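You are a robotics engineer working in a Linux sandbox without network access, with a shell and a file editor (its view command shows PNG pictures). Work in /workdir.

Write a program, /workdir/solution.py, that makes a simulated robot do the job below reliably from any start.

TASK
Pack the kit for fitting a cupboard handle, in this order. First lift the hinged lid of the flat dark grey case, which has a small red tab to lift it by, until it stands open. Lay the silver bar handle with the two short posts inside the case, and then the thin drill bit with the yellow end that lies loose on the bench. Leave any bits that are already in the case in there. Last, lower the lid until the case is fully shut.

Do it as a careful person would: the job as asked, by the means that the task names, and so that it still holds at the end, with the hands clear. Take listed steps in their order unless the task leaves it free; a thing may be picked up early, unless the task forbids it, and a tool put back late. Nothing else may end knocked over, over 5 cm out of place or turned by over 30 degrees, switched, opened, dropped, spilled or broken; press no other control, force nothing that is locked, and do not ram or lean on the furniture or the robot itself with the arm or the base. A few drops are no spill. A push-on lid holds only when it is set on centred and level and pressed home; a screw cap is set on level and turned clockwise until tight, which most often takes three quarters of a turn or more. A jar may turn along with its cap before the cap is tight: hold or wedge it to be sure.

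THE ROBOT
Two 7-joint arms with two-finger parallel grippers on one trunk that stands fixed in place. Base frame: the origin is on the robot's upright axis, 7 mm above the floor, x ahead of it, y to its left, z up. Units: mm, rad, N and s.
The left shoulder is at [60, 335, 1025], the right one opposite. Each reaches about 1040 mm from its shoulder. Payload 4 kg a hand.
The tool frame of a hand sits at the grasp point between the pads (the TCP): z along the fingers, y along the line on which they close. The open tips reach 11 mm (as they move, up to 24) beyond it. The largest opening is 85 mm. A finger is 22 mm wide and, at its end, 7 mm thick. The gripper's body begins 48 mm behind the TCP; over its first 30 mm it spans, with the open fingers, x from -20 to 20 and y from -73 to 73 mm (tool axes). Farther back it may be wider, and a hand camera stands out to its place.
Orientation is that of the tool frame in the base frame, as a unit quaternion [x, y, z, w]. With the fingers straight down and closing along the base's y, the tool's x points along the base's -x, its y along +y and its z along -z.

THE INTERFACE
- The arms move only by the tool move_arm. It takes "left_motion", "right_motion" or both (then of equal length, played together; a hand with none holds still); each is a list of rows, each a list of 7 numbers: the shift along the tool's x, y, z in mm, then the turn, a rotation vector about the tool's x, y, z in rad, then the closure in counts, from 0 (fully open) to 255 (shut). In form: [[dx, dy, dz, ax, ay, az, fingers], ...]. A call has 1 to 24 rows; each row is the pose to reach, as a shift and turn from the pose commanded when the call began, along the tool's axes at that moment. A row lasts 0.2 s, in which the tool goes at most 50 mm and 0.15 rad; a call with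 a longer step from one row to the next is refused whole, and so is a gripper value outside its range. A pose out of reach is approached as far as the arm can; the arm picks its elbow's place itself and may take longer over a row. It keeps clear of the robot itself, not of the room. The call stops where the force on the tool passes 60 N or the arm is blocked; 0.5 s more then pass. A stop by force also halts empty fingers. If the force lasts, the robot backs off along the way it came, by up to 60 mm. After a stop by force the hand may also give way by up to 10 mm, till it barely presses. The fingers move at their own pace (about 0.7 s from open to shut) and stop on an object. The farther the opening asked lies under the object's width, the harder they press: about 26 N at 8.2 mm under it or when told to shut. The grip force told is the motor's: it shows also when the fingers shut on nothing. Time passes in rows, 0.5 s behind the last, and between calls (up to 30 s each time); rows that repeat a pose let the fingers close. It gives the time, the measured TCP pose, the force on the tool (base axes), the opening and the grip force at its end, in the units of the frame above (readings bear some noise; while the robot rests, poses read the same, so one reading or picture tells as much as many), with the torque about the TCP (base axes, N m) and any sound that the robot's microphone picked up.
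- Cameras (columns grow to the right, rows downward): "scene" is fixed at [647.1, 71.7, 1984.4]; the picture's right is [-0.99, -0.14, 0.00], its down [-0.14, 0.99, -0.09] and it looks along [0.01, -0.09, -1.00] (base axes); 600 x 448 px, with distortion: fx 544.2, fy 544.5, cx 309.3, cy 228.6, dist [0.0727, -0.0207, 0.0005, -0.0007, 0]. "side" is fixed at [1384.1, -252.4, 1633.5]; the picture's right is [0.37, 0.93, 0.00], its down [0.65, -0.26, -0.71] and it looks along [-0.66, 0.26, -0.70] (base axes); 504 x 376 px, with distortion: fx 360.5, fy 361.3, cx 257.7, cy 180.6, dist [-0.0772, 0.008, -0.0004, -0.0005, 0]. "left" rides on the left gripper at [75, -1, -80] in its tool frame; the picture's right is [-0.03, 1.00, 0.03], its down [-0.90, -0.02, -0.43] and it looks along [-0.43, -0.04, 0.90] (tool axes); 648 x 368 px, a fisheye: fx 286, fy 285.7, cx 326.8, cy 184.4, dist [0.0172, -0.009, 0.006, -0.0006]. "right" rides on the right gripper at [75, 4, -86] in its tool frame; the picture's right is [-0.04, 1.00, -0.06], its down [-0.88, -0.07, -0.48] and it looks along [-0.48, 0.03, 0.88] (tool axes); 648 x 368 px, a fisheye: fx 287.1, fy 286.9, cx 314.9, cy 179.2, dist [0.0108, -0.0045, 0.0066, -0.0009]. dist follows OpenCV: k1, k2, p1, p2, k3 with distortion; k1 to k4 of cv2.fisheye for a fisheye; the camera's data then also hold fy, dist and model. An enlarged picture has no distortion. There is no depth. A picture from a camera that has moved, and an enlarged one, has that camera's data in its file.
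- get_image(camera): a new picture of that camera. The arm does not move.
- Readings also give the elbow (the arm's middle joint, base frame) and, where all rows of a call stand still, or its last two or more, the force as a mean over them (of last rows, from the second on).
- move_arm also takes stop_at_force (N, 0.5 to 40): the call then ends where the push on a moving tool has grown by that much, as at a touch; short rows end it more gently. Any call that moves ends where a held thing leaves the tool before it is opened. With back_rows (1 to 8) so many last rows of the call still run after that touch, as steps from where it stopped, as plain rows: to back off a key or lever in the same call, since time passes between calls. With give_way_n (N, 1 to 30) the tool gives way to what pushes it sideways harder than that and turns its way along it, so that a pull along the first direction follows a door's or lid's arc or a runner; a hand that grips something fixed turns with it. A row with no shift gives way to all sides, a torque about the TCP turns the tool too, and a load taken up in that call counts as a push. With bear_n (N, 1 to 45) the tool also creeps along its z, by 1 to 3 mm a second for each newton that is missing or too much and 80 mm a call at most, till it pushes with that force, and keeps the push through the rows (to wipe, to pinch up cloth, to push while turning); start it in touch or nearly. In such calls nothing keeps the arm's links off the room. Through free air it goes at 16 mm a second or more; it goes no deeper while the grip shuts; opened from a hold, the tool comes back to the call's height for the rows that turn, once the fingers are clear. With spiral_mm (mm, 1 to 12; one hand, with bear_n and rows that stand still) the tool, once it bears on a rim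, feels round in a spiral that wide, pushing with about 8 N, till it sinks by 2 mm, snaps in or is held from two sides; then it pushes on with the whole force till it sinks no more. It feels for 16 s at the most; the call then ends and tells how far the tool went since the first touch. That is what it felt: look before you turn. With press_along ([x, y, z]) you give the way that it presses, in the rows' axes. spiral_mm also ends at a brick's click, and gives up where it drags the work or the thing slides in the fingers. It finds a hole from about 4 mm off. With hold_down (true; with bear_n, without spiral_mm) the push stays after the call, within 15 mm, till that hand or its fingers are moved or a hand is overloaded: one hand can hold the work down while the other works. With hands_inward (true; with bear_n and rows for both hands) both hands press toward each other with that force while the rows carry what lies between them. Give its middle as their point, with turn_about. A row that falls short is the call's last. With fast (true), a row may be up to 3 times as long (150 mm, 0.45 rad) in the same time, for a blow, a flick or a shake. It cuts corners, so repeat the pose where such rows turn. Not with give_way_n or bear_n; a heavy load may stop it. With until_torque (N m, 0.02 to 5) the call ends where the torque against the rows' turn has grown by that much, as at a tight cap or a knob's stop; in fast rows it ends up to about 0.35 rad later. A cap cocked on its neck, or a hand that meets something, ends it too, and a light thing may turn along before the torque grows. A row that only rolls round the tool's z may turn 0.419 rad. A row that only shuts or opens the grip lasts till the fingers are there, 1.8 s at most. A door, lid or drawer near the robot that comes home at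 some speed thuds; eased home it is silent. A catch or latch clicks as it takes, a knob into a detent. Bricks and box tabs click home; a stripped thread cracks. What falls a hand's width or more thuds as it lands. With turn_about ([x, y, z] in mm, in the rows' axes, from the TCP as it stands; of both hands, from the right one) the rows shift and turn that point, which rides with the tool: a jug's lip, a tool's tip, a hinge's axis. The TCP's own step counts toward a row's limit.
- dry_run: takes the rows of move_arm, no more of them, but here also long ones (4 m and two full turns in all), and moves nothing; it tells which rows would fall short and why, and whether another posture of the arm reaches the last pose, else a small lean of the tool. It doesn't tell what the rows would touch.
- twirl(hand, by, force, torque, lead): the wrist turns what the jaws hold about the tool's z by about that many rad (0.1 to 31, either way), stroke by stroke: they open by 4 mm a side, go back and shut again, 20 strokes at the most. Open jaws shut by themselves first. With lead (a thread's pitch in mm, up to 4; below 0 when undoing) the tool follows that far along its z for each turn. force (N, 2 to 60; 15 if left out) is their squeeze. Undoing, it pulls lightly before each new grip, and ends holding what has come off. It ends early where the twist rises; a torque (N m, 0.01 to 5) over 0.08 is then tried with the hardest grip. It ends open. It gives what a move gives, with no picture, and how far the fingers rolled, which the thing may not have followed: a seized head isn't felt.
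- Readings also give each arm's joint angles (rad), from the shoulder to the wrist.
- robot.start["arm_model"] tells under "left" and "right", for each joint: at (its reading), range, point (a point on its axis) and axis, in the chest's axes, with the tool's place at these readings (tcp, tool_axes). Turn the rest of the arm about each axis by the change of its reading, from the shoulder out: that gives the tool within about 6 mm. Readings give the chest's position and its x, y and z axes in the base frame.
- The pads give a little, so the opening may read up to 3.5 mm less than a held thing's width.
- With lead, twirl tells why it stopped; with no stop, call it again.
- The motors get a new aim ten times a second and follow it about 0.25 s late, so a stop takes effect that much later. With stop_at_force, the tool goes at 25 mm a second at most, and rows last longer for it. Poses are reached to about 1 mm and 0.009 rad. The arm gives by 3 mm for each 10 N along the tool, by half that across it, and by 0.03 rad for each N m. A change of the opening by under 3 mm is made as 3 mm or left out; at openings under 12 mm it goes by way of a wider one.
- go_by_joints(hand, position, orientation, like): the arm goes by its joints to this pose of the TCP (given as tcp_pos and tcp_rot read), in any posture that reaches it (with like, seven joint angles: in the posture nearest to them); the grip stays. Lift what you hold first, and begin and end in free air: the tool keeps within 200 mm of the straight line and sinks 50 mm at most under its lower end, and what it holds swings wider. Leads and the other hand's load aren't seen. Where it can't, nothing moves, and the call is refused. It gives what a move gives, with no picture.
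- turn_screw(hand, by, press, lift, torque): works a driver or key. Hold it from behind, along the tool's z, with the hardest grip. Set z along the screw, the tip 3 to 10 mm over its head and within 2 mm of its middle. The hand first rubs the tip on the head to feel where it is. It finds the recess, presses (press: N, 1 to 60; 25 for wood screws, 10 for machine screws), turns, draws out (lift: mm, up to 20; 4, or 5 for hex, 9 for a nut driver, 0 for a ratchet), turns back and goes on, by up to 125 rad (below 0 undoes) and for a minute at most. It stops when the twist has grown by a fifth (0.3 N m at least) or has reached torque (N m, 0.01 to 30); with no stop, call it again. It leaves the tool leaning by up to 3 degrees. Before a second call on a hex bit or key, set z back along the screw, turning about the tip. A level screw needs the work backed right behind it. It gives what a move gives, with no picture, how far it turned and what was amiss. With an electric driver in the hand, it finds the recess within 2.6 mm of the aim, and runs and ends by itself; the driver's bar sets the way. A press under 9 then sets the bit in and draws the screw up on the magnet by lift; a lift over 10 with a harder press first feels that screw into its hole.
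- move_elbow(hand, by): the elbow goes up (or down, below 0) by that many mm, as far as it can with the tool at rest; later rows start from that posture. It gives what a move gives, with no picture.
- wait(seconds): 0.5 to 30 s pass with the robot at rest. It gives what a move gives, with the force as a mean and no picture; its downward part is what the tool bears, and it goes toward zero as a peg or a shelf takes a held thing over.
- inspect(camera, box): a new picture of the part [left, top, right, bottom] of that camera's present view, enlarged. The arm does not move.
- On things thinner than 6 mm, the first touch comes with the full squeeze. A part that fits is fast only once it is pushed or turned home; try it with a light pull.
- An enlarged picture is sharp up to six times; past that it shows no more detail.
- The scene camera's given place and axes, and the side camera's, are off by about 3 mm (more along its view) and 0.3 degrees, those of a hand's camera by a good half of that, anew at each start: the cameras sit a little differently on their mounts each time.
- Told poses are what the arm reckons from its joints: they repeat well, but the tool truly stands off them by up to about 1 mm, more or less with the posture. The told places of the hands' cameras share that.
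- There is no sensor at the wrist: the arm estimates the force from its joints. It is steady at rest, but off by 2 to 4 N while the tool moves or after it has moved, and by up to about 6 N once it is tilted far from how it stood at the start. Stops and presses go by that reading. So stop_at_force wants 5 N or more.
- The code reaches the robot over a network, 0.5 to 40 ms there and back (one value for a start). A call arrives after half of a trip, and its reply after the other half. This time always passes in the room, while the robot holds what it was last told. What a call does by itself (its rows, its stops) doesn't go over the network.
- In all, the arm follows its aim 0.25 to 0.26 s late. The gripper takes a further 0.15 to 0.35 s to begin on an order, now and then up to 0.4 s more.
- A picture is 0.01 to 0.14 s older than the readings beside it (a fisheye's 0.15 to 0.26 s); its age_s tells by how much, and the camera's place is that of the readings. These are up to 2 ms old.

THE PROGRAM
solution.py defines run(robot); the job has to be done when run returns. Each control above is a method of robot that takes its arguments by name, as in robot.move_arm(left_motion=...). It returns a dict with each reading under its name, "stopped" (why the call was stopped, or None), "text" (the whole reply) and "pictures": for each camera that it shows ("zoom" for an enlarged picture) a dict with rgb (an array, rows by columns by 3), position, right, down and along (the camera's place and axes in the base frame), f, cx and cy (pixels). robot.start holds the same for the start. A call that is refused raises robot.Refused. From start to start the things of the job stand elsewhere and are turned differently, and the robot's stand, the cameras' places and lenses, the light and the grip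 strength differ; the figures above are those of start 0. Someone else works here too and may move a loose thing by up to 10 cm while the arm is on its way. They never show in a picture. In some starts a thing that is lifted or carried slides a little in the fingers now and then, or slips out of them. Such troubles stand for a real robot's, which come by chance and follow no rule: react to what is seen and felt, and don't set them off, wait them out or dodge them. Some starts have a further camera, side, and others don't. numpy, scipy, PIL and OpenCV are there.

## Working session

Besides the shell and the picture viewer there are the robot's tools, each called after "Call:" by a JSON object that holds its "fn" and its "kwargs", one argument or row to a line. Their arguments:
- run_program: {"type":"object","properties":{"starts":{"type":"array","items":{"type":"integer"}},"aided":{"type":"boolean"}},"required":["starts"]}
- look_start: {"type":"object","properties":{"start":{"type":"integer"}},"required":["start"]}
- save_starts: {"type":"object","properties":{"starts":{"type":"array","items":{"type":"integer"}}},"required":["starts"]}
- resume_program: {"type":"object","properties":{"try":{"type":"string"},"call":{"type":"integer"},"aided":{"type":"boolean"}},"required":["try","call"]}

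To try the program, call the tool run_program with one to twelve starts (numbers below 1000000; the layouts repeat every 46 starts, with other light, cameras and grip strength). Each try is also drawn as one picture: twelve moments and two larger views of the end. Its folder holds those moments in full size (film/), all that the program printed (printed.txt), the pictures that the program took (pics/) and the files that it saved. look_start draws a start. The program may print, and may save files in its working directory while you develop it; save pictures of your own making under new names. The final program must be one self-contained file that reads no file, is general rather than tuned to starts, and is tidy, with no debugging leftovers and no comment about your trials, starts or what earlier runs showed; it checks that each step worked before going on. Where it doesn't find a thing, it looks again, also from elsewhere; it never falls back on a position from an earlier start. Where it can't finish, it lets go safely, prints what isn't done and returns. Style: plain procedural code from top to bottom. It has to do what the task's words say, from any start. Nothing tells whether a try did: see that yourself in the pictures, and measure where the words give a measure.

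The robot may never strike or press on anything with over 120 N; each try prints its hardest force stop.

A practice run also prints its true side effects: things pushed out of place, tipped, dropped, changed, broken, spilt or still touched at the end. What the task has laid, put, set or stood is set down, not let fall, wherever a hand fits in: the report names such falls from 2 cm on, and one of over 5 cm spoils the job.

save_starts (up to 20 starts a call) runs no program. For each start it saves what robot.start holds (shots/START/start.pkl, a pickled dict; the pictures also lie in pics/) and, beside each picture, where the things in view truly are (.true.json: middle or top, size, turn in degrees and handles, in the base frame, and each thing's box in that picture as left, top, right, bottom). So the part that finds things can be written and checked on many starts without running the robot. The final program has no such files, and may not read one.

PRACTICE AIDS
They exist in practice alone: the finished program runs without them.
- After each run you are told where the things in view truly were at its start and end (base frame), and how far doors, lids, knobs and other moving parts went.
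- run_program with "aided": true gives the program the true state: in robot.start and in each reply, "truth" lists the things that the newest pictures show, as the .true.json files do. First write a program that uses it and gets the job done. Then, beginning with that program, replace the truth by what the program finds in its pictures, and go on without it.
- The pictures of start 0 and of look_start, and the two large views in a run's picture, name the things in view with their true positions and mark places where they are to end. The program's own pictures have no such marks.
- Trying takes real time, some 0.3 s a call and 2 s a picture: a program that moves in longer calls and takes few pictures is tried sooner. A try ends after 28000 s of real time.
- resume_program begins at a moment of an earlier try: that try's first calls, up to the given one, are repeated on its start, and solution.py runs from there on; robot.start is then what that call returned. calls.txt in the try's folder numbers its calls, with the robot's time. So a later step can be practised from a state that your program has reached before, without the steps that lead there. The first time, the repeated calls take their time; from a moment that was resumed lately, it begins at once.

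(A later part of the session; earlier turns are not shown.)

```bash
cd /workdir; sed -n 1,560p solution.py
```

```text
"""Pack the cupboard handle kit: open the case, lay in the bar handle and then the drill bit, and shut the case.

The case is loose, so one hand holds it down while the other lifts the lid off its catch. Where the hands can't both
reach it, it is slid nearer by its tab and put back afterwards. The dict `job` holds what is known so far; see run().
Lengths are in mm, angles in rad and forces in N.
"""
import cv2
import numpy as np
from scipy import ndimage
from scipy.spatial.transform import Rotation

UP = np.array([0.0, 0.0, 1.0])
HANDS = ("left", "right")
OTHER = {"left": "right", "right": "left"}

# A pose on the bench is (x, y, bench height, yaw). The case's own x runs from its middle to its tab.
CASE_FRONT, CASE_END, CASE_RIM, CASE_TOP = 80.0, 130.0, 36.0, 44.0
CASE_INSIDE, CASE_FLOOR = np.array([72.0, 122.0]), 4.0
TAB_LENGTH, TAB_WIDTH = 20.0, 50.0
TAB_BOX = np.array([[CASE_FRONT, -TAB_WIDTH / 2, CASE_RIM], [CASE_FRONT + TAB_LENGTH, TAB_WIDTH / 2, CASE_TOP]])
HINGE = np.array([-CASE_FRONT - 1, 0.0, CASE_TOP])
LID_STEEP, LID_OPEN = np.radians([80, 100])


# ---------------------------------------------------------------- geometry

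def unit(v):
    return v / np.linalg.norm(v, axis=-1, keepdims=True)


def wrap(angle):
    return (angle + np.pi) % (2 * np.pi) - np.pi


def spin(axis, angle):
    """Rotation matrices about the coordinate axis 0, 1 or 2, one for each angle."""
    i, j = (axis + 1) % 3, (axis + 2) % 3
    m = np.zeros(np.shape(angle) + (3, 3))
    m[..., axis, axis] = 1
    m[..., i, i] = m[..., j, j] = np.cos(angle)
    m[..., j, i] = np.sin(angle)
    m[..., i, j] = -np.sin(angle)
    return m


def apply(matrix, vector):
    return np.einsum("...ij,...j->...i", matrix, np.asarray(vector, float))


def to_base(pose, points):
    return pose[..., :3] + apply(spin(2, pose[..., 3]), points)


def to_own(pose, points):
    return apply(spin(2, -pose[..., 3]), points - pose[..., :3])


def lid_point(point, angle):
    """Where a point of the shut lid is, in the case's frame, once the lid has turned by this angle."""
    return HINGE + apply(spin(1, -np.asarray(angle)), point - HINGE)


def pose_distance(a, b):
    """The distance between two poses, in which a turn counts by the way that it moves the ends of a thing."""
    return np.linalg.norm(np.r_[(a - b)[:2], 150 * wrap(a[3] - b[3])])


def combinations(*choices):
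    """One row for each way to pick one value from each of the choices."""
    return np.stack(np.meshgrid(*choices, indexing="ij"), -1).reshape(-1, len(choices)).astype(float)


# ---------------------------------------------------------------- seeing

def project(picture, points):
    """The column and row at which points of the base frame show in a picture."""
    d = points - np.asarray(picture["position"])
    x, y, z = d @ picture["right"], d @ picture["down"], d @ picture["along"]
    k = list(picture.get("dist", [])) + [0.0] * 5
    if picture.get("model") == "fisheye":
        r = np.hypot(x, y) + 1e-9
        t = np.minimum(np.arctan2(r, z), 1.5)
        gain = t * (1 + k[0] * t**2 + k[1] * t**4 + k[2] * t**6 + k[3] * t**8) / r
        a, b = x * gain, y * gain
    else:
        z = np.maximum(z, 0.75 * np.hypot(x, y) + 1e-6)
        x, y = x / z, y / z
        rr = x * x + y * y
        gain = 1 + k[0] * rr + k[1] * rr**2 + k[4] * rr**3
        a = x * gain + 2 * k[2] * x * y + k[3] * (rr + 2 * x * x)
        b = y * gain + 2 * k[3] * x * y + k[2] * (rr + 2 * y * y)
    return np.stack([picture["cx"] + picture["f"] * a, picture["cy"] + picture.get("fy", picture["f"]) * b], -1)


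def sample(picture, layer, points):
    """The values of a one-channel image at the places where these points show; NaN outside."""
    uv = project(picture, points)
    return ndimage.map_coordinates(layer, [uv[..., 1], uv[..., 0]], order=1, cval=np.nan)


def redness(rgb):
    return (rgb[..., 0] - 2 * rgb[..., 1] + rgb[..., 2]) / (rgb.mean(-1) + 30)


def box_outline(low, high, counts):
    """Points round a box that spans these x and y, with their outward directions; counts for -x, +x, -y, +y."""
    points, outward = [], []
    for side, count in enumerate(counts):
        axis, end = divmod(side, 2)
        for t in (np.arange(count) + 1) / (count + 1):
            share = np.where(np.arange(2) == axis, end, t)
            points.append(np.r_[low + share * np.subtract(high, low), 0])
            outward.append(np.eye(3)[axis] * (2 * end - 1))
    return np.array(points), np.array(outward)


def outline_contrast(picture, layer, poses, low, high, counts, angle, width):
    """For each pose, how much higher a layer is inside a box's outline than outside; the box turns with the lid."""
    points, outward = box_outline(low[:2], high[:2], counts)
    eye = lid_point(to_own(poses, picture["position"]), -angle)[:, None]
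    at_root = (points[:, 0] == CASE_FRONT) & (abs(points[:, 1]) < TAB_WIDTH * 0.8)
    wall_shows = (((eye - points) * outward).sum(-1) > 0) & ~at_root
    edge = points + np.where(wall_shows == (eye[..., 2] > high[2]), low[2], high[2])[..., None] * UP
    inner, outer = (sample(picture, layer, to_base(poses[:, None], lid_point(edge + by * outward, angle)))
                    for by in (-width, width))
    return np.tanh(np.nan_to_num(inner - outer))[:, ~at_root | (low[2] > 0)].mean(1)


def case_contrast(picture, poses, lid, width):
    """For each pose, how well dark lies inside the case's outline and red inside the tab's (each up to 1)."""
    per_mm = picture["f"] / np.linalg.norm(poses[0, :3] - picture["position"])
    width = max(width, 1.2 / per_mm)
    rgb = cv2.GaussianBlur(picture["rgb"].astype(np.float32), (0, 0), 0.5 * width * per_mm)
    dark, red = (rgb[..., 2] - 2 * rgb[..., 0]) / 130, redness(rgb) / 0.45
    body = ([-CASE_FRONT, -CASE_END, 0], [CASE_FRONT, CASE_END, CASE_RIM if lid else CASE_TOP])
    tab = outline_contrast(picture, red, poses, *TAB_BOX, (7, 7, 7, 7), lid, width)
    if lid:
        edge_on = np.sort(lid_point(TAB_BOX, np.pi / 2), 0)
        tab = np.maximum(tab, outline_contrast(picture, red, poses, *edge_on, (7, 7, 2, 2), lid - np.pi / 2, width))
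    return np.array([outline_contrast(picture, dark, poses, *body, (0 if lid else 12, 20, 8, 8), 0.0, width), tab])


def fit_case(pictures, pose, lid, widths, free_height=False):
    """Slide the outline to its best match, from coarse to fine; an open lid's tab doesn't count."""
    random = np.random.default_rng(0)
    ray = pose[:3] - pictures[0]["position"]
    for width in widths:
        for spread in (width, 0.5 * width, 0.25 * width):
            shifts = random.normal(size=(120, 4)) * spread * [1, 1, 0, 0.008]
            shifts[:, :3] += random.normal(size=(120, 1)) * spread * 2 * free_height * ray / ray[2]
            poses = pose + np.vstack([np.zeros(4), shifts, -shifts])
            score = sum([1, lid == 0] @ case_contrast(p, poses, lid, width) for p in pictures)
            pose = poses[np.argsort(-score)[:6]].mean(0)
    return pose


def case_match(picture, pose, lid=0.0):
    """How well the case's body and its tab show at this pose."""
    return case_contrast(picture, pose[None], lid, 5)[:, 0]


def measure_lid(picture, pose):
    """The angle of the raised lid at which its tab shows best."""
    return max(np.radians(np.arange(70, 103)), key=lambda angle: case_contrast(picture, pose[None], angle, 4)[1, 0])


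def search_case(picture, heights, yaws, lid):
    """Try every red patch as the tab of a lid at about this angle; gives (match, pose, lid angle) where it fits."""
    red = redness(cv2.GaussianBlur(picture["rgb"].astype(np.float32), (0, 0), 1))
    tab = lid_point(TAB_BOX.mean(0), lid)
    spots = combinations(np.arange(1300, 100, -4), np.arange(-1200, 1200, 4), [np.median(heights) + tab[2]])
    level = np.nan_to_num(sample(picture, red, spots)).reshape(300, 600)
    level = ndimage.gaussian_filter(level, 2.5) - ndimage.gaussian_filter(level, 9)
    peaks = np.flatnonzero((level == ndimage.maximum_filter(level, 15)) & (level > 0.05))
    camera = np.asarray(picture["position"])
    found = []
    for peak in peaks[np.argsort(-level.flat[peaks])][:6]:
        poses = combinations([0], [0], heights, yaws)
        ray = spots[peak] - camera
        tabs = camera + ray * (poses[:, 2:3] + tab[2] - camera[2]) / ray[2]
        poses[:, :2] = (tabs - to_base(poses, tab))[:, :2]
        score = case_contrast(picture, poses, lid, 9)
        if score[0].max() > 0.2:
            pose = fit_case([picture], poses[score.sum(0).argmax()], lid, (8, 4), len(heights) > 1)
            angle = lid and measure_lid(picture, pose)
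            found.append((case_match(picture, pose, angle).min(), pose, angle))
    return [entry for entry in found if entry[0] > 0.3]


# ---------------------------------------------------------------- maps of the bench, seen from above

CELL, MAP_CORNER, MAP_SHAPE = 5.0, np.array([0.0, -1300.0]), (280, 520)


def map_points(height):
    cells = np.stack(np.indices(MAP_SHAPE), -1) * CELL + MAP_CORNER
    return np.dstack([cells, np.full(MAP_SHAPE, height)])


def read_map(layer, points):
    cell = np.clip(np.rint((points[..., :2] - MAP_CORNER) / CELL).astype(int), 0, np.subtract(MAP_SHAPE, 1))
    return layer[cell[..., 0], cell[..., 1]]


def box_distance(points, low, high):
    gap = np.maximum(np.subtract(low, points), np.subtract(points, high))
    return np.linalg.norm(np.maximum(gap, 0), axis=-1) + np.minimum(gap.max(-1), 0)


def off_case(case, points):
    return box_distance(to_own(case, points)[..., :2], [-CASE_FRONT, -CASE_END], [CASE_FRONT, CASE_END])


def top_view(picture, points):
    uv = project(picture, points).astype(np.float32)
    return cv2.remap(picture["rgb"], uv, None, cv2.INTER_LINEAR)


def bare_bench(pictures, case):
    """Two maps on which the cameras agree: the bench top, and its part that bears nothing but the case."""
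    points = map_points(case[2])
    away = off_case(case, points)
    strange, edge, count = np.zeros((3,) + MAP_SHAPE)
    for picture in pictures:
        rgb = cv2.GaussianBlur(top_view(picture, points).astype(np.float32), (0, 0), 0.8) + 10
        tone = np.log(np.dstack([rgb.sum(-1), rgb[..., 0] / rgb[..., 1], rgb[..., 0] / rgb[..., 2]]))
        tone /= [0.2, 0.07, 0.17]
        ring = tone[(away > 30) & (away < 220) & (rgb.sum(-1) > 250)]
        if len(ring) < 300:
            continue
        wood = np.median(ring[ring[:, 0] >= np.percentile(ring[:, 0], 25)], 0)
        grain = np.cov(ring[np.linalg.norm(ring - wood, axis=1) < 1.3].T)
        lit = ndimage.binary_erosion(tone[..., 0] > wood[0] - 5.5, iterations=4)
        tone = (tone - wood) @ np.linalg.cholesky(np.linalg.inv(np.eye(3) + 12 * grain))
        ray = picture["position"] - points
        shows = lit & (np.minimum(away, off_case(case, points + ray * CASE_TOP / ray[..., 2:])) > 24)
        strange += shows * np.minimum(np.linalg.norm(tone, axis=-1), 2.2)
        edge += shows * np.minimum(np.linalg.norm(np.dstack(np.gradient(tone, axis=(0, 1))), axis=-1), 0.5)
        count += shows
    parts, _ = ndimage.label(ndimage.binary_opening((strange < count) & (edge < 0.24 * count), np.ones((4, 4))))
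    bare = parts == np.bincount(parts[(parts > 0) & (away < 200)]).argmax()
    top = np.zeros(MAP_SHAPE, np.uint8)
    cv2.fillConvexPoly(top, cv2.convexHull(np.argwhere(bare)[:, ::-1].astype(np.int32)), 1)
    at_tab = np.linalg.norm(points - to_base(case, [CASE_FRONT, 0, 0]), axis=-1) < 60
    at_case = at_tab | (away < np.where(count > 0, 28, 80))
    covered = ndimage.binary_opening((strange >= 1.3 * count) & ~at_case, np.ones((3, 3)))
    return top > 0, (top > 0) & ~covered


# ---------------------------------------------------------------- the things to pack
# The handle's own x runs along its bar, with the posts toward +y; the bit's runs from its head along its shank.

KIT = ("handle", "bit")
BAR, POSTS = [([-85, -6], [0, 6]), ([0, -6], [85, 6])], [([-71, 6], [-61, 32]), ([61, 6], [71, 32])]
THINGS = {
    "handle": {"width": 12.0, "grip range": 45.0, "least area": 600, "body": "bar", "boxes": BAR + POSTS},
    "bar": {"width": 12.0, "boxes": BAR},
    "bit": {"width": 16.0, "grip range": 0.0, "least area": 120, "body": "bit",
            "boxes": [([-17, -8], [17, 8]), ([17, -2.5], [60, 2.5]), ([60, -2.5], [103, 2.5])]},
}
FINE_CELL = 2.0
LEAST_MATCH = 0.6


def off_parts(name, points):
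    """For each box of a thing, how far points of the thing's own frame lie outside it, seen from above."""
    return np.array([box_distance(points[..., :2], low, high) for low, high in THINGS[name]["boxes"]])


def footprint(name):
    """Points that cover a thing, whether it is a little smaller or larger than drawn."""
    points = combinations(np.arange(-110, 111, 5), np.arange(-35, 36, 7), [0])
    return points[np.min([off_parts(name, points / size) for size in (0.9, 1, 1.1)], (0, 1)) < 0.5]


def grip_point(case, name, pose):
    """Where a thing is taken, in its own frame: off its middle and higher up if it may lean on a wall of the case."""
    along = np.unique(footprint(name)[:, 0])
    on_rim = along[abs(off_case(case, to_base(pose, np.outer(along, [1, 0, 0]))) + 4) < 11]
    if not len(on_rim):
        return np.zeros(3)
    rim = min(on_rim, key=abs)
    foot = along[0] if rim > 0 else along[-1]
    x = np.clip(rim, -THINGS[name]["grip range"], THINGS[name]["grip range"])
    jaws = off_case(case, to_base(pose, combinations([x - 13, x + 13], [-24, 24], [0])))
    over_wall = jaws.min() < 0 < jaws.max() or on_rim[0] < 0 < on_rim[-1]
    return np.array([x, 0, CASE_RIM * (1 if over_wall else (x - foot) / (rim - foot))])


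def kit_distance(job, but=None):
    """A map of the distance to the things that are still to be packed."""
    points = map_points(0)
    distances = [off_parts(name, to_own(pose, points)).min(0) for name, pose in job["kit"].items() if name != but]
    return np.min([np.full(MAP_SHAPE, 1000.0), *distances], 0).clip(0)


def standing_out(pictures, frame, half_size):
    """Fine maps round a pose in the first picture: how much each cell stands out, how yellow and how light it is.

    To stand out, a cell has to differ from its wider surroundings and from any further, earlier pictures.
    """
    x, y = (np.arange(-half, half + 1, FINE_CELL / 2) for half in half_size)
    points = to_base(frame, combinations(x, y, [0])).reshape(len(x), -1, 3)
    view, *earlier = (cv2.GaussianBlur(top_view(picture, points), (0, 0), 0.7)[::2, ::2].copy() for picture in pictures)
    near, *backdrops = (np.log(layer + np.float32(25)) for layer in (view, cv2.medianBlur(view, 25), *earlier))
    red, green, blue = np.moveaxis(near - backdrops, -1, 0)
    difference = np.linalg.norm([green / 0.3, (red - green) / 0.14, (red - blue) / 0.3], axis=0).min(0)
    yellow = np.minimum((green - 0.7 * red - 0.3 * blue)[0], (near[..., 0] - near[..., 2]) / 2)
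    return np.tanh(ndimage.grey_closing(difference, 2)**2), yellow, (near - sum(backdrops[1:]))[..., 0]


def thing_pattern(name):
    """Points on and round a thing, with weights for each part and end: on it, beside it, one flank less the other."""
    points = combinations(np.arange(-126, 127, FINE_CELL), np.arange(-24, 49, FINE_CELL), [0])
    away = off_parts(name, points)
    weights = []
    for (low, high), off in zip(THINGS[name]["boxes"], away):
        across = np.subtract(high, low).argmin()
        flanks = (off == away.min(0)) & (off > 3) & (off < 12)
        side = np.sign(points[:, across] - (low[across] + high[across]) / 2)
        weights.append([off < 0, flanks, flanks & (side > 0), flanks & (side < 0)])
    for end in (-1, 1):
        on_axis = (abs(points[:, 1]) < 3) & (end * points[:, 0] > 0)
        beyond = on_axis & (away.min(0) > 3) & (away.min(0) < 20)
        weights.append([on_axis & (away.min(0) < 0), beyond, beyond, beyond])
    used = np.any(weights, (0, 1))
    inside, outside, left, right = (np.array(weights)[..., used] / np.sum(weights, -1, keepdims=True)).swapaxes(0, 1)
    return points[used], inside, outside, left - right


def likely_places(shows, name):
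    """Maps of how well a thing's pattern fits at each cell, and of the yaw at which it does."""
    points, inside, outside, _ = thing_pattern(name)
    best, best_yaw = np.zeros((2,) + shows.shape)
    for yaw in np.radians(np.arange(0, 360, 4)):
        kernel = np.zeros((145, 145), np.float32)
        for size in (0.93, 1, 1.07):
            cells = np.rint(apply(spin(2, yaw), points * size) / FINE_CELL).astype(int) + 72
            np.add.at(kernel, (cells[:, 0], cells[:, 1]), (inside - 1.5 * outside).mean(0))
        score = cv2.filter2D(shows, -1, cv2.GaussianBlur(kernel, (0, 0), 0.6))
        best, best_yaw = np.maximum(score, best), np.where(score > best, yaw, best_yaw)
    return best, best_yaw


def fit_thing(layers, name, pose):
    """Slide and stretch a thing's pattern over the fine maps to where it fits best; gives the match and the pose."""
    points, inside, outside, sides = thing_pattern(name)
    random = np.random.default_rng(0)
    guess = np.r_[pose, 1]
    for spread in (4, 3, 2, 1, 0.5, 0):
        changes = random.normal(size=(150, 5)) * spread * [1.5, 0.5, 0, 0.008, 0.015]
        tries = guess + np.column_stack([apply(spin(2, pose[3]), changes[:, :3]), changes[:, 3:]])
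        tries[:, 4] = tries[:, 4].clip(0.88, 1.15)
        spots = np.moveaxis(to_base(tries[:, None], points * tries[:, None, 4:])[..., :2], -1, 0) / FINE_CELL
        contrast = ndimage.map_coordinates(layers[0], spots, order=1) @ (inside - outside).T
        guess = tries[np.argsort(-contrast.sum(1))[:4]].mean(0)
    yellow, light = (ndimage.map_coordinates(layer, spots[:, 0], order=1) for layer in layers[1:])
    contrast = contrast[0] - np.maximum(abs(sides @ light) - 0.25, 0)
    match = (contrast.mean() + contrast.min()) / 2
    if name == "bit":
        match -= 3 * max(0.1 - np.percentile(yellow[off_parts(name, points)[0] < 6], 95), 0)
    return match, guess[:4]


def match_thing(job, pictures, name, near, radius, shape=None):
    """The likeliest poses of a thing, or of this part of it, within a radius of a point, each with its match.

    Once the thing has been found, the places of the other things count against a match.
    """
    shape, half = shape or name, FINE_CELL * (radius // FINE_CELL) + 130
    corner = np.r_[near[:3] - [half, half, 0], 0]
    layers = standing_out(pictures, np.r_[near[:3] + THINGS[shape]["width"] / 2 * UP, 0], (half, half))
    score, yaws = likely_places(layers[0], shape)
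    peaks = score == ndimage.maximum_filter(score, 9)
    poses = np.column_stack([np.argwhere(peaks) * FINE_CELL, 0 * yaws[peaks], yaws[peaks]])[np.argsort(-score[peaks])]
    wanted = (np.linalg.norm(poses[:, :2] - half, axis=1) < radius) & (read_map(job["to edge"], poses + corner) > 0)
    taken = (np.minimum(job["to clutter"], kit_distance(job, but=name)) <= CELL) & (name in job["kit"])
    found = []
    for guess in poses[wanted][:4 + radius // 60]:
        match, pose = fit_thing(layers, shape, guess)
        found.append((match - 0.3 * read_map(taken, to_base(pose + corner, footprint(shape))).mean(), pose + corner))
    return sorted(found, key=lambda entry: -entry[0])


def case_contents(picture, case):
    """A fine map of the case's floor, from 0 where it is bare to 1 where something lies."""
    shows = standing_out([picture], case + [0, 0, CASE_FLOOR + 8, 0], CASE_INSIDE)[0]
    x, y = np.indices(shows.shape) * FINE_CELL - CASE_INSIDE[:, None, None]
    cells = np.dstack([x, y, np.full(shows.shape, CASE_FLOOR + 8)])
    ray = to_own(case, picture["position"]) - cells
    for height in (CASE_FLOOR, CASE_RIM):
        crossing = cells + ray * (height - cells[..., 2:]) / ray[..., 2:]
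        shows = shows * (abs(crossing[..., :2]) < CASE_INSIDE - 6).all(-1)
    return ndimage.gaussian_filter(ndimage.grey_closing(shows, 5), 0.7)


def lies_outside(case, name, pose):
    return np.percentile(off_case(case, to_base(pose, footprint(name))), 25) > 0


# ---------------------------------------------------------------- arm model
# A tool pose is a 4 x 4 matrix. A posture is seven joint angles, counted alike for both arms.

UPPER_ARM, FOREARM, WRIST_TO_TCP = 420.8, 314.3, 309.5
JOINT_SIGNS = {"left": np.array([-1, 1, 1, 1, 1, 1, 1]), "right": np.array([1, 1, -1, 1, -1, 1, -1])}
SHOULDER = {"left": np.array([60.0, 330.0, 1025.0]), "right": np.array([60.0, -330.0, 1025.0])}
OUTWARD = {"left": 1, "right": -1}
FINGER_HALF_WIDTH = 11.0
SHOULDER_TORQUE, ARM_WEIGHTS = 34000.0, (17.8, 20.7, 10.6)


def tool_pose(rotation, position):
    shape = np.broadcast_shapes(rotation.shape[:-2], position.shape[:-1])
    pose = np.zeros(shape + (4, 4))
    pose[..., :3, :3], pose[..., :3, 3], pose[..., 3, 3] = rotation, position, 1
    return pose


def tool_at(pose, grasp):
    """The tool pose that has this grasp on a thing with this pose."""
    return tool_pose(spin(2, pose[..., 3]), pose[..., :3]) @ grasp


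def shifted(tool, by):
    return tool_pose(tool[..., :3, :3], tool[..., :3, 3] + by)


def drawn_back(tool, by):
    return shifted(tool, -by * tool[..., :3, 2])


def tool_distance(a, b):
    return np.linalg.norm((a - b)[..., :3, :] * [100, 100, 100, 1], axis=(-1, -2))


def tip_reach(opening):
    """How far the fingertips reach beyond the TCP at this opening."""
    return np.interp(opening, [0, 20, 35, 50, 70, 85], [24, 24, 23, 21, 16.5, 11])


def posture_for(hand, tool):
    """The elbow-up posture for a tool pose; a stretched one where the pose is too far."""
    wrist = drawn_back(tool, WRIST_TO_TCP)[..., :3, 3] - SHOULDER[hand]
    bearing = np.arctan2(wrist[..., 1], wrist[..., 0])
    elbow = np.arccos(np.clip(((wrist**2).sum(-1) - UPPER_ARM**2 - FOREARM**2) / (2 * UPPER_ARM * FOREARM), -1, 1))
    lean = (np.arctan2(np.hypot(wrist[..., 0], wrist[..., 1]), wrist[..., 2])
            - np.arctan2(FOREARM * np.sin(elbow), UPPER_ARM + FOREARM * np.cos(elbow)))
    m = spin(1, -lean - elbow) @ spin(2, -bearing) @ tool[..., :3, :3]
    twist, bend = np.arctan2(m[..., 1, 2], m[..., 0, 2]), np.arccos(np.clip(m[..., 2, 2], -1, 1))
    roll = np.arctan2(-m[..., 2, 1], m[..., 2, 0])
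    return np.stack([bearing, lean, 0 * lean, elbow, twist, bend, roll], -1)


def rest_posture(job, hand):
    return np.array([job["rest"][hand], -0.2, 0, 1.65, 0, 1.65, 0])


def arm_places(hand, posture):
    """The elbow, the wrist and the tool pose of a posture."""
    q = np.moveaxis(posture, -1, 0)
    upper = spin(2, q[0]) @ spin(1, q[1])
    lower = upper @ spin(2, q[2]) @ spin(1, q[3])
    rotation = lower @ spin(2, q[4]) @ spin(1, q[5]) @ spin(2, q[6] + np.pi)
    elbow = SHOULDER[hand] + UPPER_ARM * upper[..., 2]
    wrist = elbow + FOREARM * lower[..., 2]
    return elbow, wrist, tool_pose(rotation, wrist + WRIST_TO_TCP * rotation[..., 2])


def ease(job, hand, tool):
    """How far (rad) a tool pose keeps from the arm's limits and from the unseen room beside the work."""
    bearing, _, _, elbow, twist, bend, roll = np.moveaxis(posture_for(hand, tool), -1, 0)
    return np.min([job["sector"][hand] + 0.3 - OUTWARD[hand] * bearing, elbow - 0.3, 2.45 - elbow,
                   2.7 - abs(twist), bend - 0.3, 2.0 - bend, 2.85 - abs(roll)], 0)


def spare_lift(hand, tool):
    """The upward force left to the tool while the shoulder bears the weights at the elbow, the wrist and the tool."""
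    posture = posture_for(hand, tool)
    ahead = apply(spin(2, posture[..., 0]), [1, 0, 0])
    elbow, wrist, _ = arm_places(hand, posture)
    levers = [((point - SHOULDER[hand]) * ahead).sum(-1) for point in (elbow, wrist, tool[..., :3, 3])]
    return (SHOULDER_TORQUE - np.tensordot(ARM_WEIGHTS, levers, 1)) / np.maximum(levers[2], 1)


def hand_balls(tool, opening):
    """Balls (x, y, z, radius) that cover the hand, less its finger pads."""
    balls = [(0, 0, -72, 34), (0, 0, -112, 42), (0, 0, -152, 48), (0, 0, -205, 48), (0, 0, -255, 48),
             (0, 0, -WRIST_TO_TCP, 58), (-35, 0, -98, 29), (80, 0, -98, 28), (50, 0, -112, 24)]
    for s in (-1, 1):
        balls += [(0, s * (opening / 2 + 12), tip_reach(opening) - 46, 20), (0, s * (opening / 4 + 28), -46, 21),
                  (0, s * 47, -70, 24), (55, s * 25, -148, 30)]
    balls = np.array(balls)
    centres = balls[:, :3] @ np.swapaxes(tool[..., :3, :3], -1, -2) + tool[..., None, :3, 3]
    return np.concatenate([centres, np.broadcast_to(balls[:, 3:], centres.shape[:-1] + (1,))], -1)


def arm_balls(hand, posture, opening):
    elbow, wrist, tool = arm_places(hand, posture)
    centres = np.stack([elbow + (end - elbow) * t for end in (wrist, SHOULDER[hand]) for t in (0.2, 0.4, 0.6, 0.8)]
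                       + [elbow], -2)
    links = np.concatenate([centres, np.full(centres.shape[:-1] + (1,), 68.0)], -1)
    return np.concatenate([hand_balls(tool, opening), links], -2)


def ball_gap(these, those):
    apart = np.linalg.norm(these[..., :, None, :3] - those[..., None, :, :3], axis=-1)
    return (apart - these[..., :, None, 3] - those[..., None, :, 3]).min((-1, -2))


# ---------------------------------------------------------------- planning
# A grasp is a tool pose in the frame of the thing that it takes. A plan is a dict with a cost, or None.

PINCH = np.array([CASE_FRONT + 7, 0.0, CASE_RIM])
LAST_PITCHES = np.radians([-23, -28, -34, -42])
CLUTTER_HEIGHT = 45.0
LEAST_ROOM, GOOD_ROOM = 9.0, 24.0
DRAWING_COST = 8.0
STANDOFF = 70.0
CARRY_HEIGHT = 52.0
LIKELY_SPOTS = {"handle": [(43, -10, 90)], "bit": [(0, 96, -90), (45, 90, 180)]}


def case_gap(balls, case, lid_angle):
    """How far these balls keep from the case and its lid."""
    own = to_own(case[..., None, :], balls[..., :3])
    base = box_distance(own, [-CASE_FRONT, -CASE_END, -50], [CASE_FRONT, CASE_END, CASE_RIM])
    own = lid_point(own, -np.asarray(lid_angle)[..., None])
    lid = box_distance(own, [-CASE_FRONT, -CASE_END, CASE_RIM], [CASE_FRONT, CASE_END, CASE_TOP])
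    tab = box_distance(own, [0, -TAB_WIDTH / 2, CASE_RIM], [CASE_FRONT + TAB_LENGTH, TAB_WIDTH / 2, CASE_TOP])
    return (np.min([base, lid, tab], 0) - balls[..., 3]).min(-1)


def arm_gap(job, hand, tools, opening):
    """How far an arm with these tool poses keeps from the case, its lid and the other arm at rest."""
    balls = arm_balls(hand, posture_for(hand, tools), opening)
    resting = arm_balls(OTHER[hand], rest_posture(job, OTHER[hand]), 85)
    return np.minimum(case_gap(balls, job["case"], job["lid"]), ball_gap(balls, resting) - 20)


def bench_gap(job, balls):
    """How far these balls keep from the bench and from what lies about on it."""
    height = balls[..., 2] - job["case"][2]
    tools = np.hypot(read_map(job["to clutter"], balls), np.maximum(height - CLUTTER_HEIGHT, 0))
    kit = np.hypot(read_map(job["to kit"], balls), np.maximum(height - 16, 0))
    return (np.min([height, tools, kit], 0) - balls[..., 3]).min(-1)


def tab_grasp(pitch, skew, flip):
    """Pinching the shut tab by its sides; a pitch below 0 leans the hand over the lid."""
    level = spin(1, np.pi + pitch)
    outward, inward = -level[..., 0], level[..., 2]
    depth = np.where(pitch < 0, inward @ [TAB_LENGTH, 0, CASE_RIM - CASE_TOP] + 3, 0)
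    root = [CASE_FRONT, 0, 0] + np.where(pitch < 0, CASE_TOP, CASE_RIM - 3)[..., None] * UP
    tips = root + (FINGER_HALF_WIDTH + 2) * outward + (depth + TAB_WIDTH / 2 * abs(np.sin(skew)))[..., None] * inward
    rotation = level @ spin(0, skew) @ spin(2, flip)
    grip_line = 10 + TAB_WIDTH / 2 * abs(np.sin(skew))[..., None]
    return tool_pose(rotation, tips - grip_line * inward - (tip_reach(TAB_WIDTH) - grip_line) * rotation[..., 2])


def swung(grasp, lid_angle, last_pitch):
```

Call:
{"fn": "run_program", "kwargs": {
  "starts": [1101,1058,1098,1082,1072,1085,1086,1100,1064,1070,1073,1083]
}}

```text
start 1101: the program ran to its end; ended at 377 s after 163 calls; force stops 0; side effects: none; picture: runs/058_start1101/film.png
truly, at the start (base frame, mm): bit case lid middle [901.0, 109.0, 883.0], turned to -0.0 degrees (shut 0.0, open 100.0); bar handle middle [791.0, -224.0, 849.0], turned 109.0 degrees; bit case top [900.0, 110.0, 847.0], turned 40.0 degrees; drill bit middle [688.0, -45.0, 851.0], turned 172.0 degrees
truly, at the end (base frame, mm): bit case lid middle [907.0, 109.0, 883.0], turned to -0.0 degrees (shut 0.0, open 100.0); bar handle middle [927.0, 82.0, 857.0], turned 44.0 degrees; bit case top [906.0, 110.0, 847.0], turned 44.0 degrees; drill bit middle [938.0, 144.0, 855.0], turned -135.0 degrees; sealant cartridge middle [90.0, 544.0, 901.0], turned -1.0 degrees
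truly, parts that move: bit case lid turns from 0 (shut) to 100 (open) degrees: -0 at the start, -0 to 99.3 on the way, -0 at the end
The handle and the bit are in the case, and the lid is shut.

start 1058: the program ran to its end; ended at 386 s after 161 calls; force stops 0; side effects: none; picture: runs/058_start1058/film.png
truly, at the start (base frame, mm): bit case lid middle [854.0, 122.0, 883.0], turned to -0.0 degrees (shut 0.0, open 100.0); bar handle middle [972.0, -232.0, 849.0], turned 44.0 degrees; bit case top [855.0, 122.0, 847.0], turned -51.0 degrees; drill bit middle [762.0, -238.0, 851.0], turned 76.0 degrees
truly, at the end (base frame, mm): bit case lid middle [855.0, 121.0, 883.0], turned to -0.0 degrees (shut 0.0, open 100.0); bar handle middle [822.0, 109.0, 857.0], turned -51.0 degrees; bit case top [856.0, 122.0, 847.0], turned -52.0 degrees; drill bit middle [893.0, 85.0, 855.0], turned 127.0 degrees; sealant cartridge middle [87.0, 571.0, 901.0], turned -1.0 degrees
truly, parts that move: bit case lid turns from 0 (shut) to 100 (open) degrees: -0 at the start, -0 to 100 on the way, -0 at the end
The handle and the bit are in the case, and the lid is shut.

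start 1098: the program ran to its end; ended at 407 s after 189 calls; force stops 0; side effects: none; picture: runs/058_start1098/film.png
truly, at the start (base frame, mm): bit case lid middle [510.0, 839.0, 891.0], turned to -0.0 degrees (shut 0.0, open 100.0); bar handle middle [595.0, 487.0, 858.0], turned -85.0 degrees; bit case top [510.0, 838.0, 855.0], turned 160.0 degrees; drill bit middle [329.0, 425.0, 859.0], turned -57.0 degrees
truly, at the end (base frame, mm): bit case lid middle [511.0, 838.0, 891.0], turned to -0.0 degrees (shut 0.0, open 100.0); bar handle middle [525.0, 867.0, 862.0], turned 162.0 degrees; bit case top [510.0, 837.0, 855.0], turned 160.0 degrees; drill bit middle [460.0, 854.0, 867.0], turned -19.0 degrees
truly, parts that move: bit case lid turns from 0 (shut) to 100 (open) degrees: -0 at the start, -0 to 100 on the way, -0 at the end
The handle and the bit are in the case, and the lid is shut.

start 1082: the program ran to its end; ended at 328 s after 140 calls; force stops 0; side effects: none; picture: runs/058_start1082/film.png
truly, at the start (base frame, mm): bit case lid middle [663.0, -699.0, 890.0], turned to -0.0 degrees (shut 0.0, open 100.0); bar handle middle [505.0, -930.0, 856.0], turned -36.0 degrees; bit case top [664.0, -699.0, 854.0], turned -110.0 degrees; drill bit middle [350.0, -758.0, 858.0], turned 178.0 degrees; screw box middle [511.0, 310.0, 1237.0], turned -52.0 degrees; sealant cartridge middle [466.0, 291.0, 907.0], turned -49.0 degrees; spray can middle [411.0, 369.0, 1300.0], turned -49.0 degrees
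truly, at the end (base frame, mm): bit case lid middle [662.0, -700.0, 890.0], turned to -0.0 degrees (shut 0.0, open 100.0); bar handle middle [629.0, -677.0, 859.0], turned -110.0 degrees; bit case top [664.0, -700.0, 854.0], turned -110.0 degrees; drill bit middle [649.0, -748.0, 862.0], turned 69.0 degrees; spray can middle [411.0, 369.0, 1300.0], turned -49.0 degrees; screw box middle [511.0, 310.0, 1237.0], turned -52.0 degrees; oak stain tin middle [336.0, 479.0, 1250.0], turned -52.0 degrees; sealant cartridge middle [466.0, 291.0, 907.0], turned -49.0 degrees; sealant cartridge middle [391.0, 378.0, 907.0], turned -52.0 degrees; screw box middle [261.0, 601.0, 1230.0], turned -52.0 degrees
truly, parts that move: bit case lid turns from 0 (shut) to 100 (open) degrees: -0 at the start, -0 to 100 on the way, -0 at the end
The handle and the bit are in the case, and the lid is shut.

start 1072: the program ran to its end; ended at 377 s after 163 calls; force stops 0; side effects: none; picture: runs/058_start1072/film.png
truly, at the start (base frame, mm): bit case lid middle [875.0, 324.0, 890.0], turned to -0.0 degrees (shut 0.0, open 100.0); bar handle middle [910.0, -60.0, 856.0], turned 146.0 degrees; bit case top [875.0, 325.0, 854.0], turned -9.0 degrees; drill bit middle [656.0, 90.0, 858.0], turned -165.0 degrees
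truly, at the end (base frame, mm): bit case lid middle [883.0, 325.0, 890.0], turned to -0.0 degrees (shut 0.0, open 100.0); bar handle middle [872.0, 290.0, 860.0], turned -10.0 degrees; bit case top [883.0, 327.0, 854.0], turned -9.0 degrees; drill bit middle [936.0, 323.0, 862.0], turned 171.0 degrees
truly, parts that move: bit case lid turns from 0 (shut) to 100 (open) degrees: -0 at the start, -0 to 100 on the way, -0 at the end
The handle and the bit are in the case, and the lid is shut.

start 1085: the program ran to its end; ended at 413 s after 176 calls; force stops 0; side effects: none; picture: runs/058_start1085/film.png
truly, at the start (base frame, mm): bit case lid middle [870.0, 118.0, 889.0], turned to -0.0 degrees (shut 0.0, open 100.0); bar handle middle [692.0, -107.0, 855.0], turned 89.0 degrees; bit case top [868.0, 118.0, 853.0], turned 105.0 degrees; drill bit middle [541.0, -115.0, 857.0], turned 85.0 degrees
truly, at the end (base frame, mm): bit case lid middle [880.0, 119.0, 889.0], turned to -0.0 degrees (shut 0.0, open 100.0); bar handle middle [919.0, 122.0, 859.0], turned 100.0 degrees; bit case top [879.0, 119.0, 853.0], turned 101.0 degrees; drill bit middle [870.0, 173.0, 861.0], turned -80.0 degrees
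truly, parts that move: bit case lid turns from 0 (shut) to 100 (open) degrees: -0 at the start, -0 to 100 on the way, -0 at the end
The handle and the bit are in the case, and the lid is shut.

start 1086: the program ran to its end; ended at 364 s after 156 calls; force stops 0; side effects: none; picture: runs/058_start1086/film.png
truly, at the start (base frame, mm): bit case lid middle [771.0, 306.0, 895.0], turned to -0.0 degrees (shut 0.0, open 100.0); bar handle middle [876.0, -103.0, 860.0], turned -46.0 degrees; bit case top [771.0, 305.0, 859.0], turned 168.0 degrees; drill bit middle [698.0, -17.0, 863.0], turned 81.0 degrees
truly, at the end (base frame, mm): bit case lid middle [768.0, 304.0, 895.0], turned to -0.0 degrees (shut 0.0, open 100.0); bar handle middle [781.0, 336.0, 868.0], turned 167.0 degrees; bit case top [768.0, 302.0, 859.0], turned 165.0 degrees; drill bit middle [713.0, 312.0, 867.0], turned -15.0 degrees
truly, parts that move: bit case lid turns from 0 (shut) to 100 (open) degrees: -0 at the start, -0 to 100 on the way, -0 at the end
The handle and the bit are in the case, and the lid is shut.

start 1100: the program ran to its end; ended at 322 s after 137 calls; force stops 0; side effects: none; picture: runs/058_start1100/film.png
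truly, at the start (base frame, mm): bit case lid middle [822.0, 1.0, 889.0], turned to -0.0 degrees (shut 0.0, open 100.0); bar handle middle [767.0, -221.0, 854.0], turned 7.0 degrees; bit case top [821.0, 2.0, 853.0], turned 51.0 degrees; drill bit middle [609.0, -227.0, 857.0], turned 100.0 degrees
truly, at the end (base frame, mm): bit case lid middle [816.0, -2.0, 889.0], turned to -0.0 degrees (shut 0.0, open 100.0); bar handle middle [837.0, -26.0, 863.0], turned 54.0 degrees; bit case top [814.0, -1.0, 853.0], turned 55.0 degrees; drill bit middle [837.0, 41.0, 861.0], turned -125.0 degrees; screw box middle [86.0, 617.0, 1236.0], turned -5.0 degrees; sealant cartridge middle [69.0, 571.0, 906.0], turned -2.0 degrees; spray can middle [-25.0, 583.0, 1299.0], turned -2.0 degrees
truly, parts that move: bit case lid turns from 0 (shut) to 100 (open) degrees: -0 at the start, -0 to 100 on the way, -0 at the end
The handle and the bit are in the case, and the lid is shut.

start 1064: the program ran to its end; ended at 316 s after 142 calls; force stops 0; side effects: none; picture: runs/058_start1064/film.png
truly, at the start (base frame, mm): bit case lid middle [647.0, 54.0, 884.0], turned to -0.0 degrees (shut 0.0, open 100.0); bar handle middle [761.0, -267.0, 850.0], turned 142.0 degrees; bit case top [646.0, 54.0, 848.0], turned 69.0 degrees; drill bit middle [586.0, -144.0, 852.0], turned 23.0 degrees
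truly, at the end (base frame, mm): bit case lid middle [647.0, 54.0, 884.0], turned to -0.0 degrees (shut 0.0, open 100.0); bar handle middle [672.0, 31.0, 859.0], turned 69.0 degrees; bit case top [645.0, 55.0, 848.0], turned 68.0 degrees; drill bit middle [665.0, 95.0, 856.0], turned -125.0 degrees; screw box middle [103.0, 597.0, 1231.0], turned -5.0 degrees; sealant cartridge middle [86.0, 551.0, 901.0], turned -2.0 degrees; spray can middle [-8.0, 562.0, 1294.0], turned -1.0 degrees
truly, parts that move: bit case lid turns from 0 (shut) to 100 (open) degrees: -0 at the start, -0 to 100 on the way, -0 at the end
The handle and the bit are in the case, and the lid is shut.

start 1070: the program ran to its end; ended at 369 s after 158 calls; force stops 0; side effects: none; picture: runs/058_start1070/film.png
truly, at the start (base frame, mm): bit case lid middle [857.0, 186.0, 900.0], turned to -0.0 degrees (shut 0.0, open 100.0); bar handle middle [848.0, -168.0, 866.0], turned -106.0 degrees; bit case top [856.0, 187.0, 864.0], turned 70.0 degrees; drill bit middle [585.0, -50.0, 868.0], turned -5.0 degrees
truly, at the end (base frame, mm): bit case lid middle [857.0, 186.0, 900.0], turned to -0.0 degrees (shut 0.0, open 100.0); bar handle middle [889.0, 172.0, 873.0], turned 70.0 degrees; bit case top [855.0, 187.0, 864.0], turned 70.0 degrees; drill bit middle [868.0, 236.0, 872.0], turned -109.0 degrees
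truly, parts that move: bit case lid turns from 0 (shut) to 100 (open) degrees: -0 at the start, -0 to 100 on the way, -0 at the end
The handle and the bit are in the case, and the lid is shut.

start 1073: the program ran to its end; ended at 425 s after 182 calls; force stops 0; side effects: none; picture: runs/058_start1073/film.png
truly, at the start (base frame, mm): bit case lid middle [718.0, 166.0, 880.0], turned to -0.0 degrees (shut 0.0, open 100.0); bar handle middle [763.0, -154.0, 846.0], turned 168.0 degrees; bit case top [718.0, 168.0, 844.0], turned -21.0 degrees; drill bit middle [562.0, -180.0, 848.0], turned 137.0 degrees; screw box middle [81.0, 657.0, 1228.0], turned -2.0 degrees; spray can middle [-28.0, 617.0, 1290.0], turned 1.0 degrees; sealant cartridge middle [67.0, 610.0, 898.0], turned 1.0 degrees; sealant cartridge middle [-48.0, 608.0, 898.0], turned -1.0 degrees
truly, at the end (base frame, mm): bit case lid middle [716.0, 167.0, 880.0], turned to -0.0 degrees (shut 0.0, open 100.0); bar handle middle [701.0, 137.0, 854.0], turned -21.0 degrees; bit case top [717.0, 169.0, 844.0], turned -21.0 degrees; drill bit middle [760.0, 148.0, 852.0], turned 146.0 degrees; spray can middle [-28.0, 617.0, 1290.0], turned 1.0 degrees; sealant cartridge middle [67.0, 610.0, 898.0], turned 1.0 degrees; sealant cartridge middle [-48.0, 608.0, 898.0], turned -1.0 degrees; oak stain tin middle [-161.0, 629.0, 1240.0], turned -2.0 degrees
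truly, parts that move: bit case lid turns from 0 (shut) to 100 (open) degrees: -0 at the start, -0 to 99.3 on the way, -0 at the end
The handle and the bit are in the case, and the lid is shut.

start 1083: the program ran to its end; ended at 386 s after 172 calls; force stops 0; side effects: none; picture: runs/058_start1083/film.png
truly, at the start (base frame, mm): bit case lid middle [543.0, 354.0, 883.0], turned to -0.0 degrees (shut 0.0, open 100.0); bar handle middle [844.0, -75.0, 849.0], turned -109.0 degrees; bit case top [545.0, 354.0, 847.0], turned -88.0 degrees; drill bit middle [494.0, 167.0, 851.0], turned -179.0 degrees; bit case middle [545.0, 354.0, 861.0], turned -88.0 degrees
truly, at the end (base frame, mm): bit case lid middle [548.0, 355.0, 883.0], turned to -0.0 degrees (shut 0.0, open 100.0); bar handle middle [514.0, 364.0, 857.0], turned -87.0 degrees; bit case top [550.0, 355.0, 847.0], turned -87.0 degrees; drill bit middle [556.0, 304.0, 858.0], turned 80.0 degrees; drill bit middle [534.0, 343.0, 854.0], turned -89.0 degrees; bit case middle [550.0, 355.0, 861.0], turned -87.0 degrees; drill bit middle [566.0, 365.0, 854.0], turned -87.0 degrees; screw box middle [-18.0, 683.0, 1230.0], turned 1.0 degrees; drill bit middle [602.0, 347.0, 854.0], turned -87.0 degrees
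truly, parts that move: bit case lid turns from 0 (shut) to 100 (open) degrees: -0 at the start, -0 to 100 on the way, -0 at the end
The handle and the bit are in the case, and the lid is shut.
```

View /workdir/runs/058_start1101/film.png

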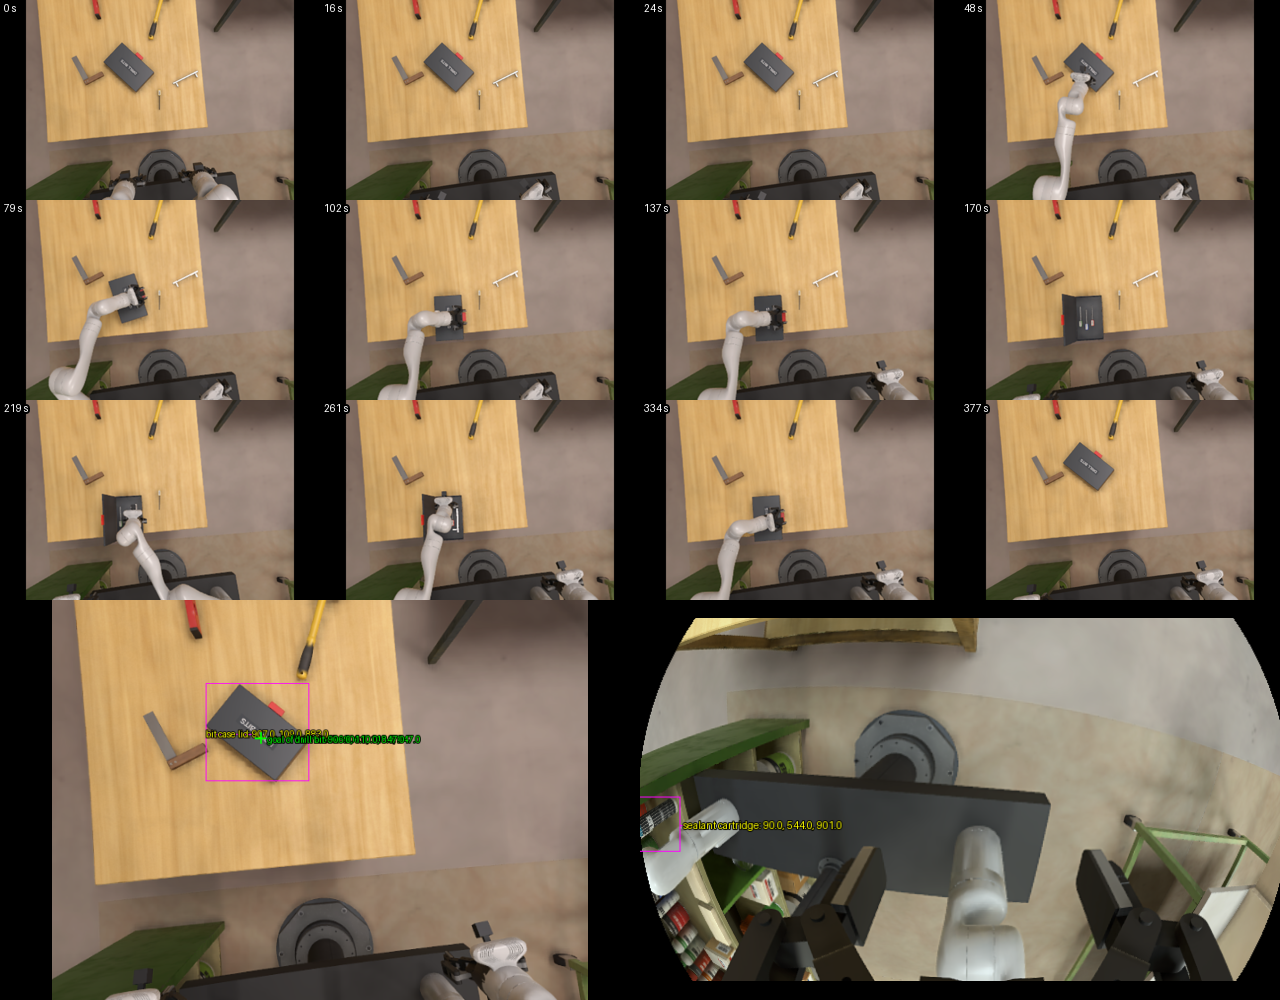

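```bash
cd /workdir; head -5 runs/058_start1101/calls.txt | cut -c1-300; for d in runs/058_*; do echo $d $(grep -ciE 'left the|slip|thud|stopp' $d/calls.txt); done; ls runs/058_start1101 | head
```

```text
1 8.0 s go_by_joints
2 16.0 s go_by_joints
3 16.0 s get_image
4 16.3 s get_image
5 16.3 s get_image
runs/058_start1058 0
runs/058_start1064 0
runs/058_start1070 0
runs/058_start1072 0
runs/058_start1073 0
runs/058_start1082 0
runs/058_start1083 0
runs/058_start1085 0
runs/058_start1086 0
runs/058_start1098 0
runs/058_start1100 0
runs/058_start1101 0
calls.txt
film
film.png
pics
printed.txt
solution.py
```

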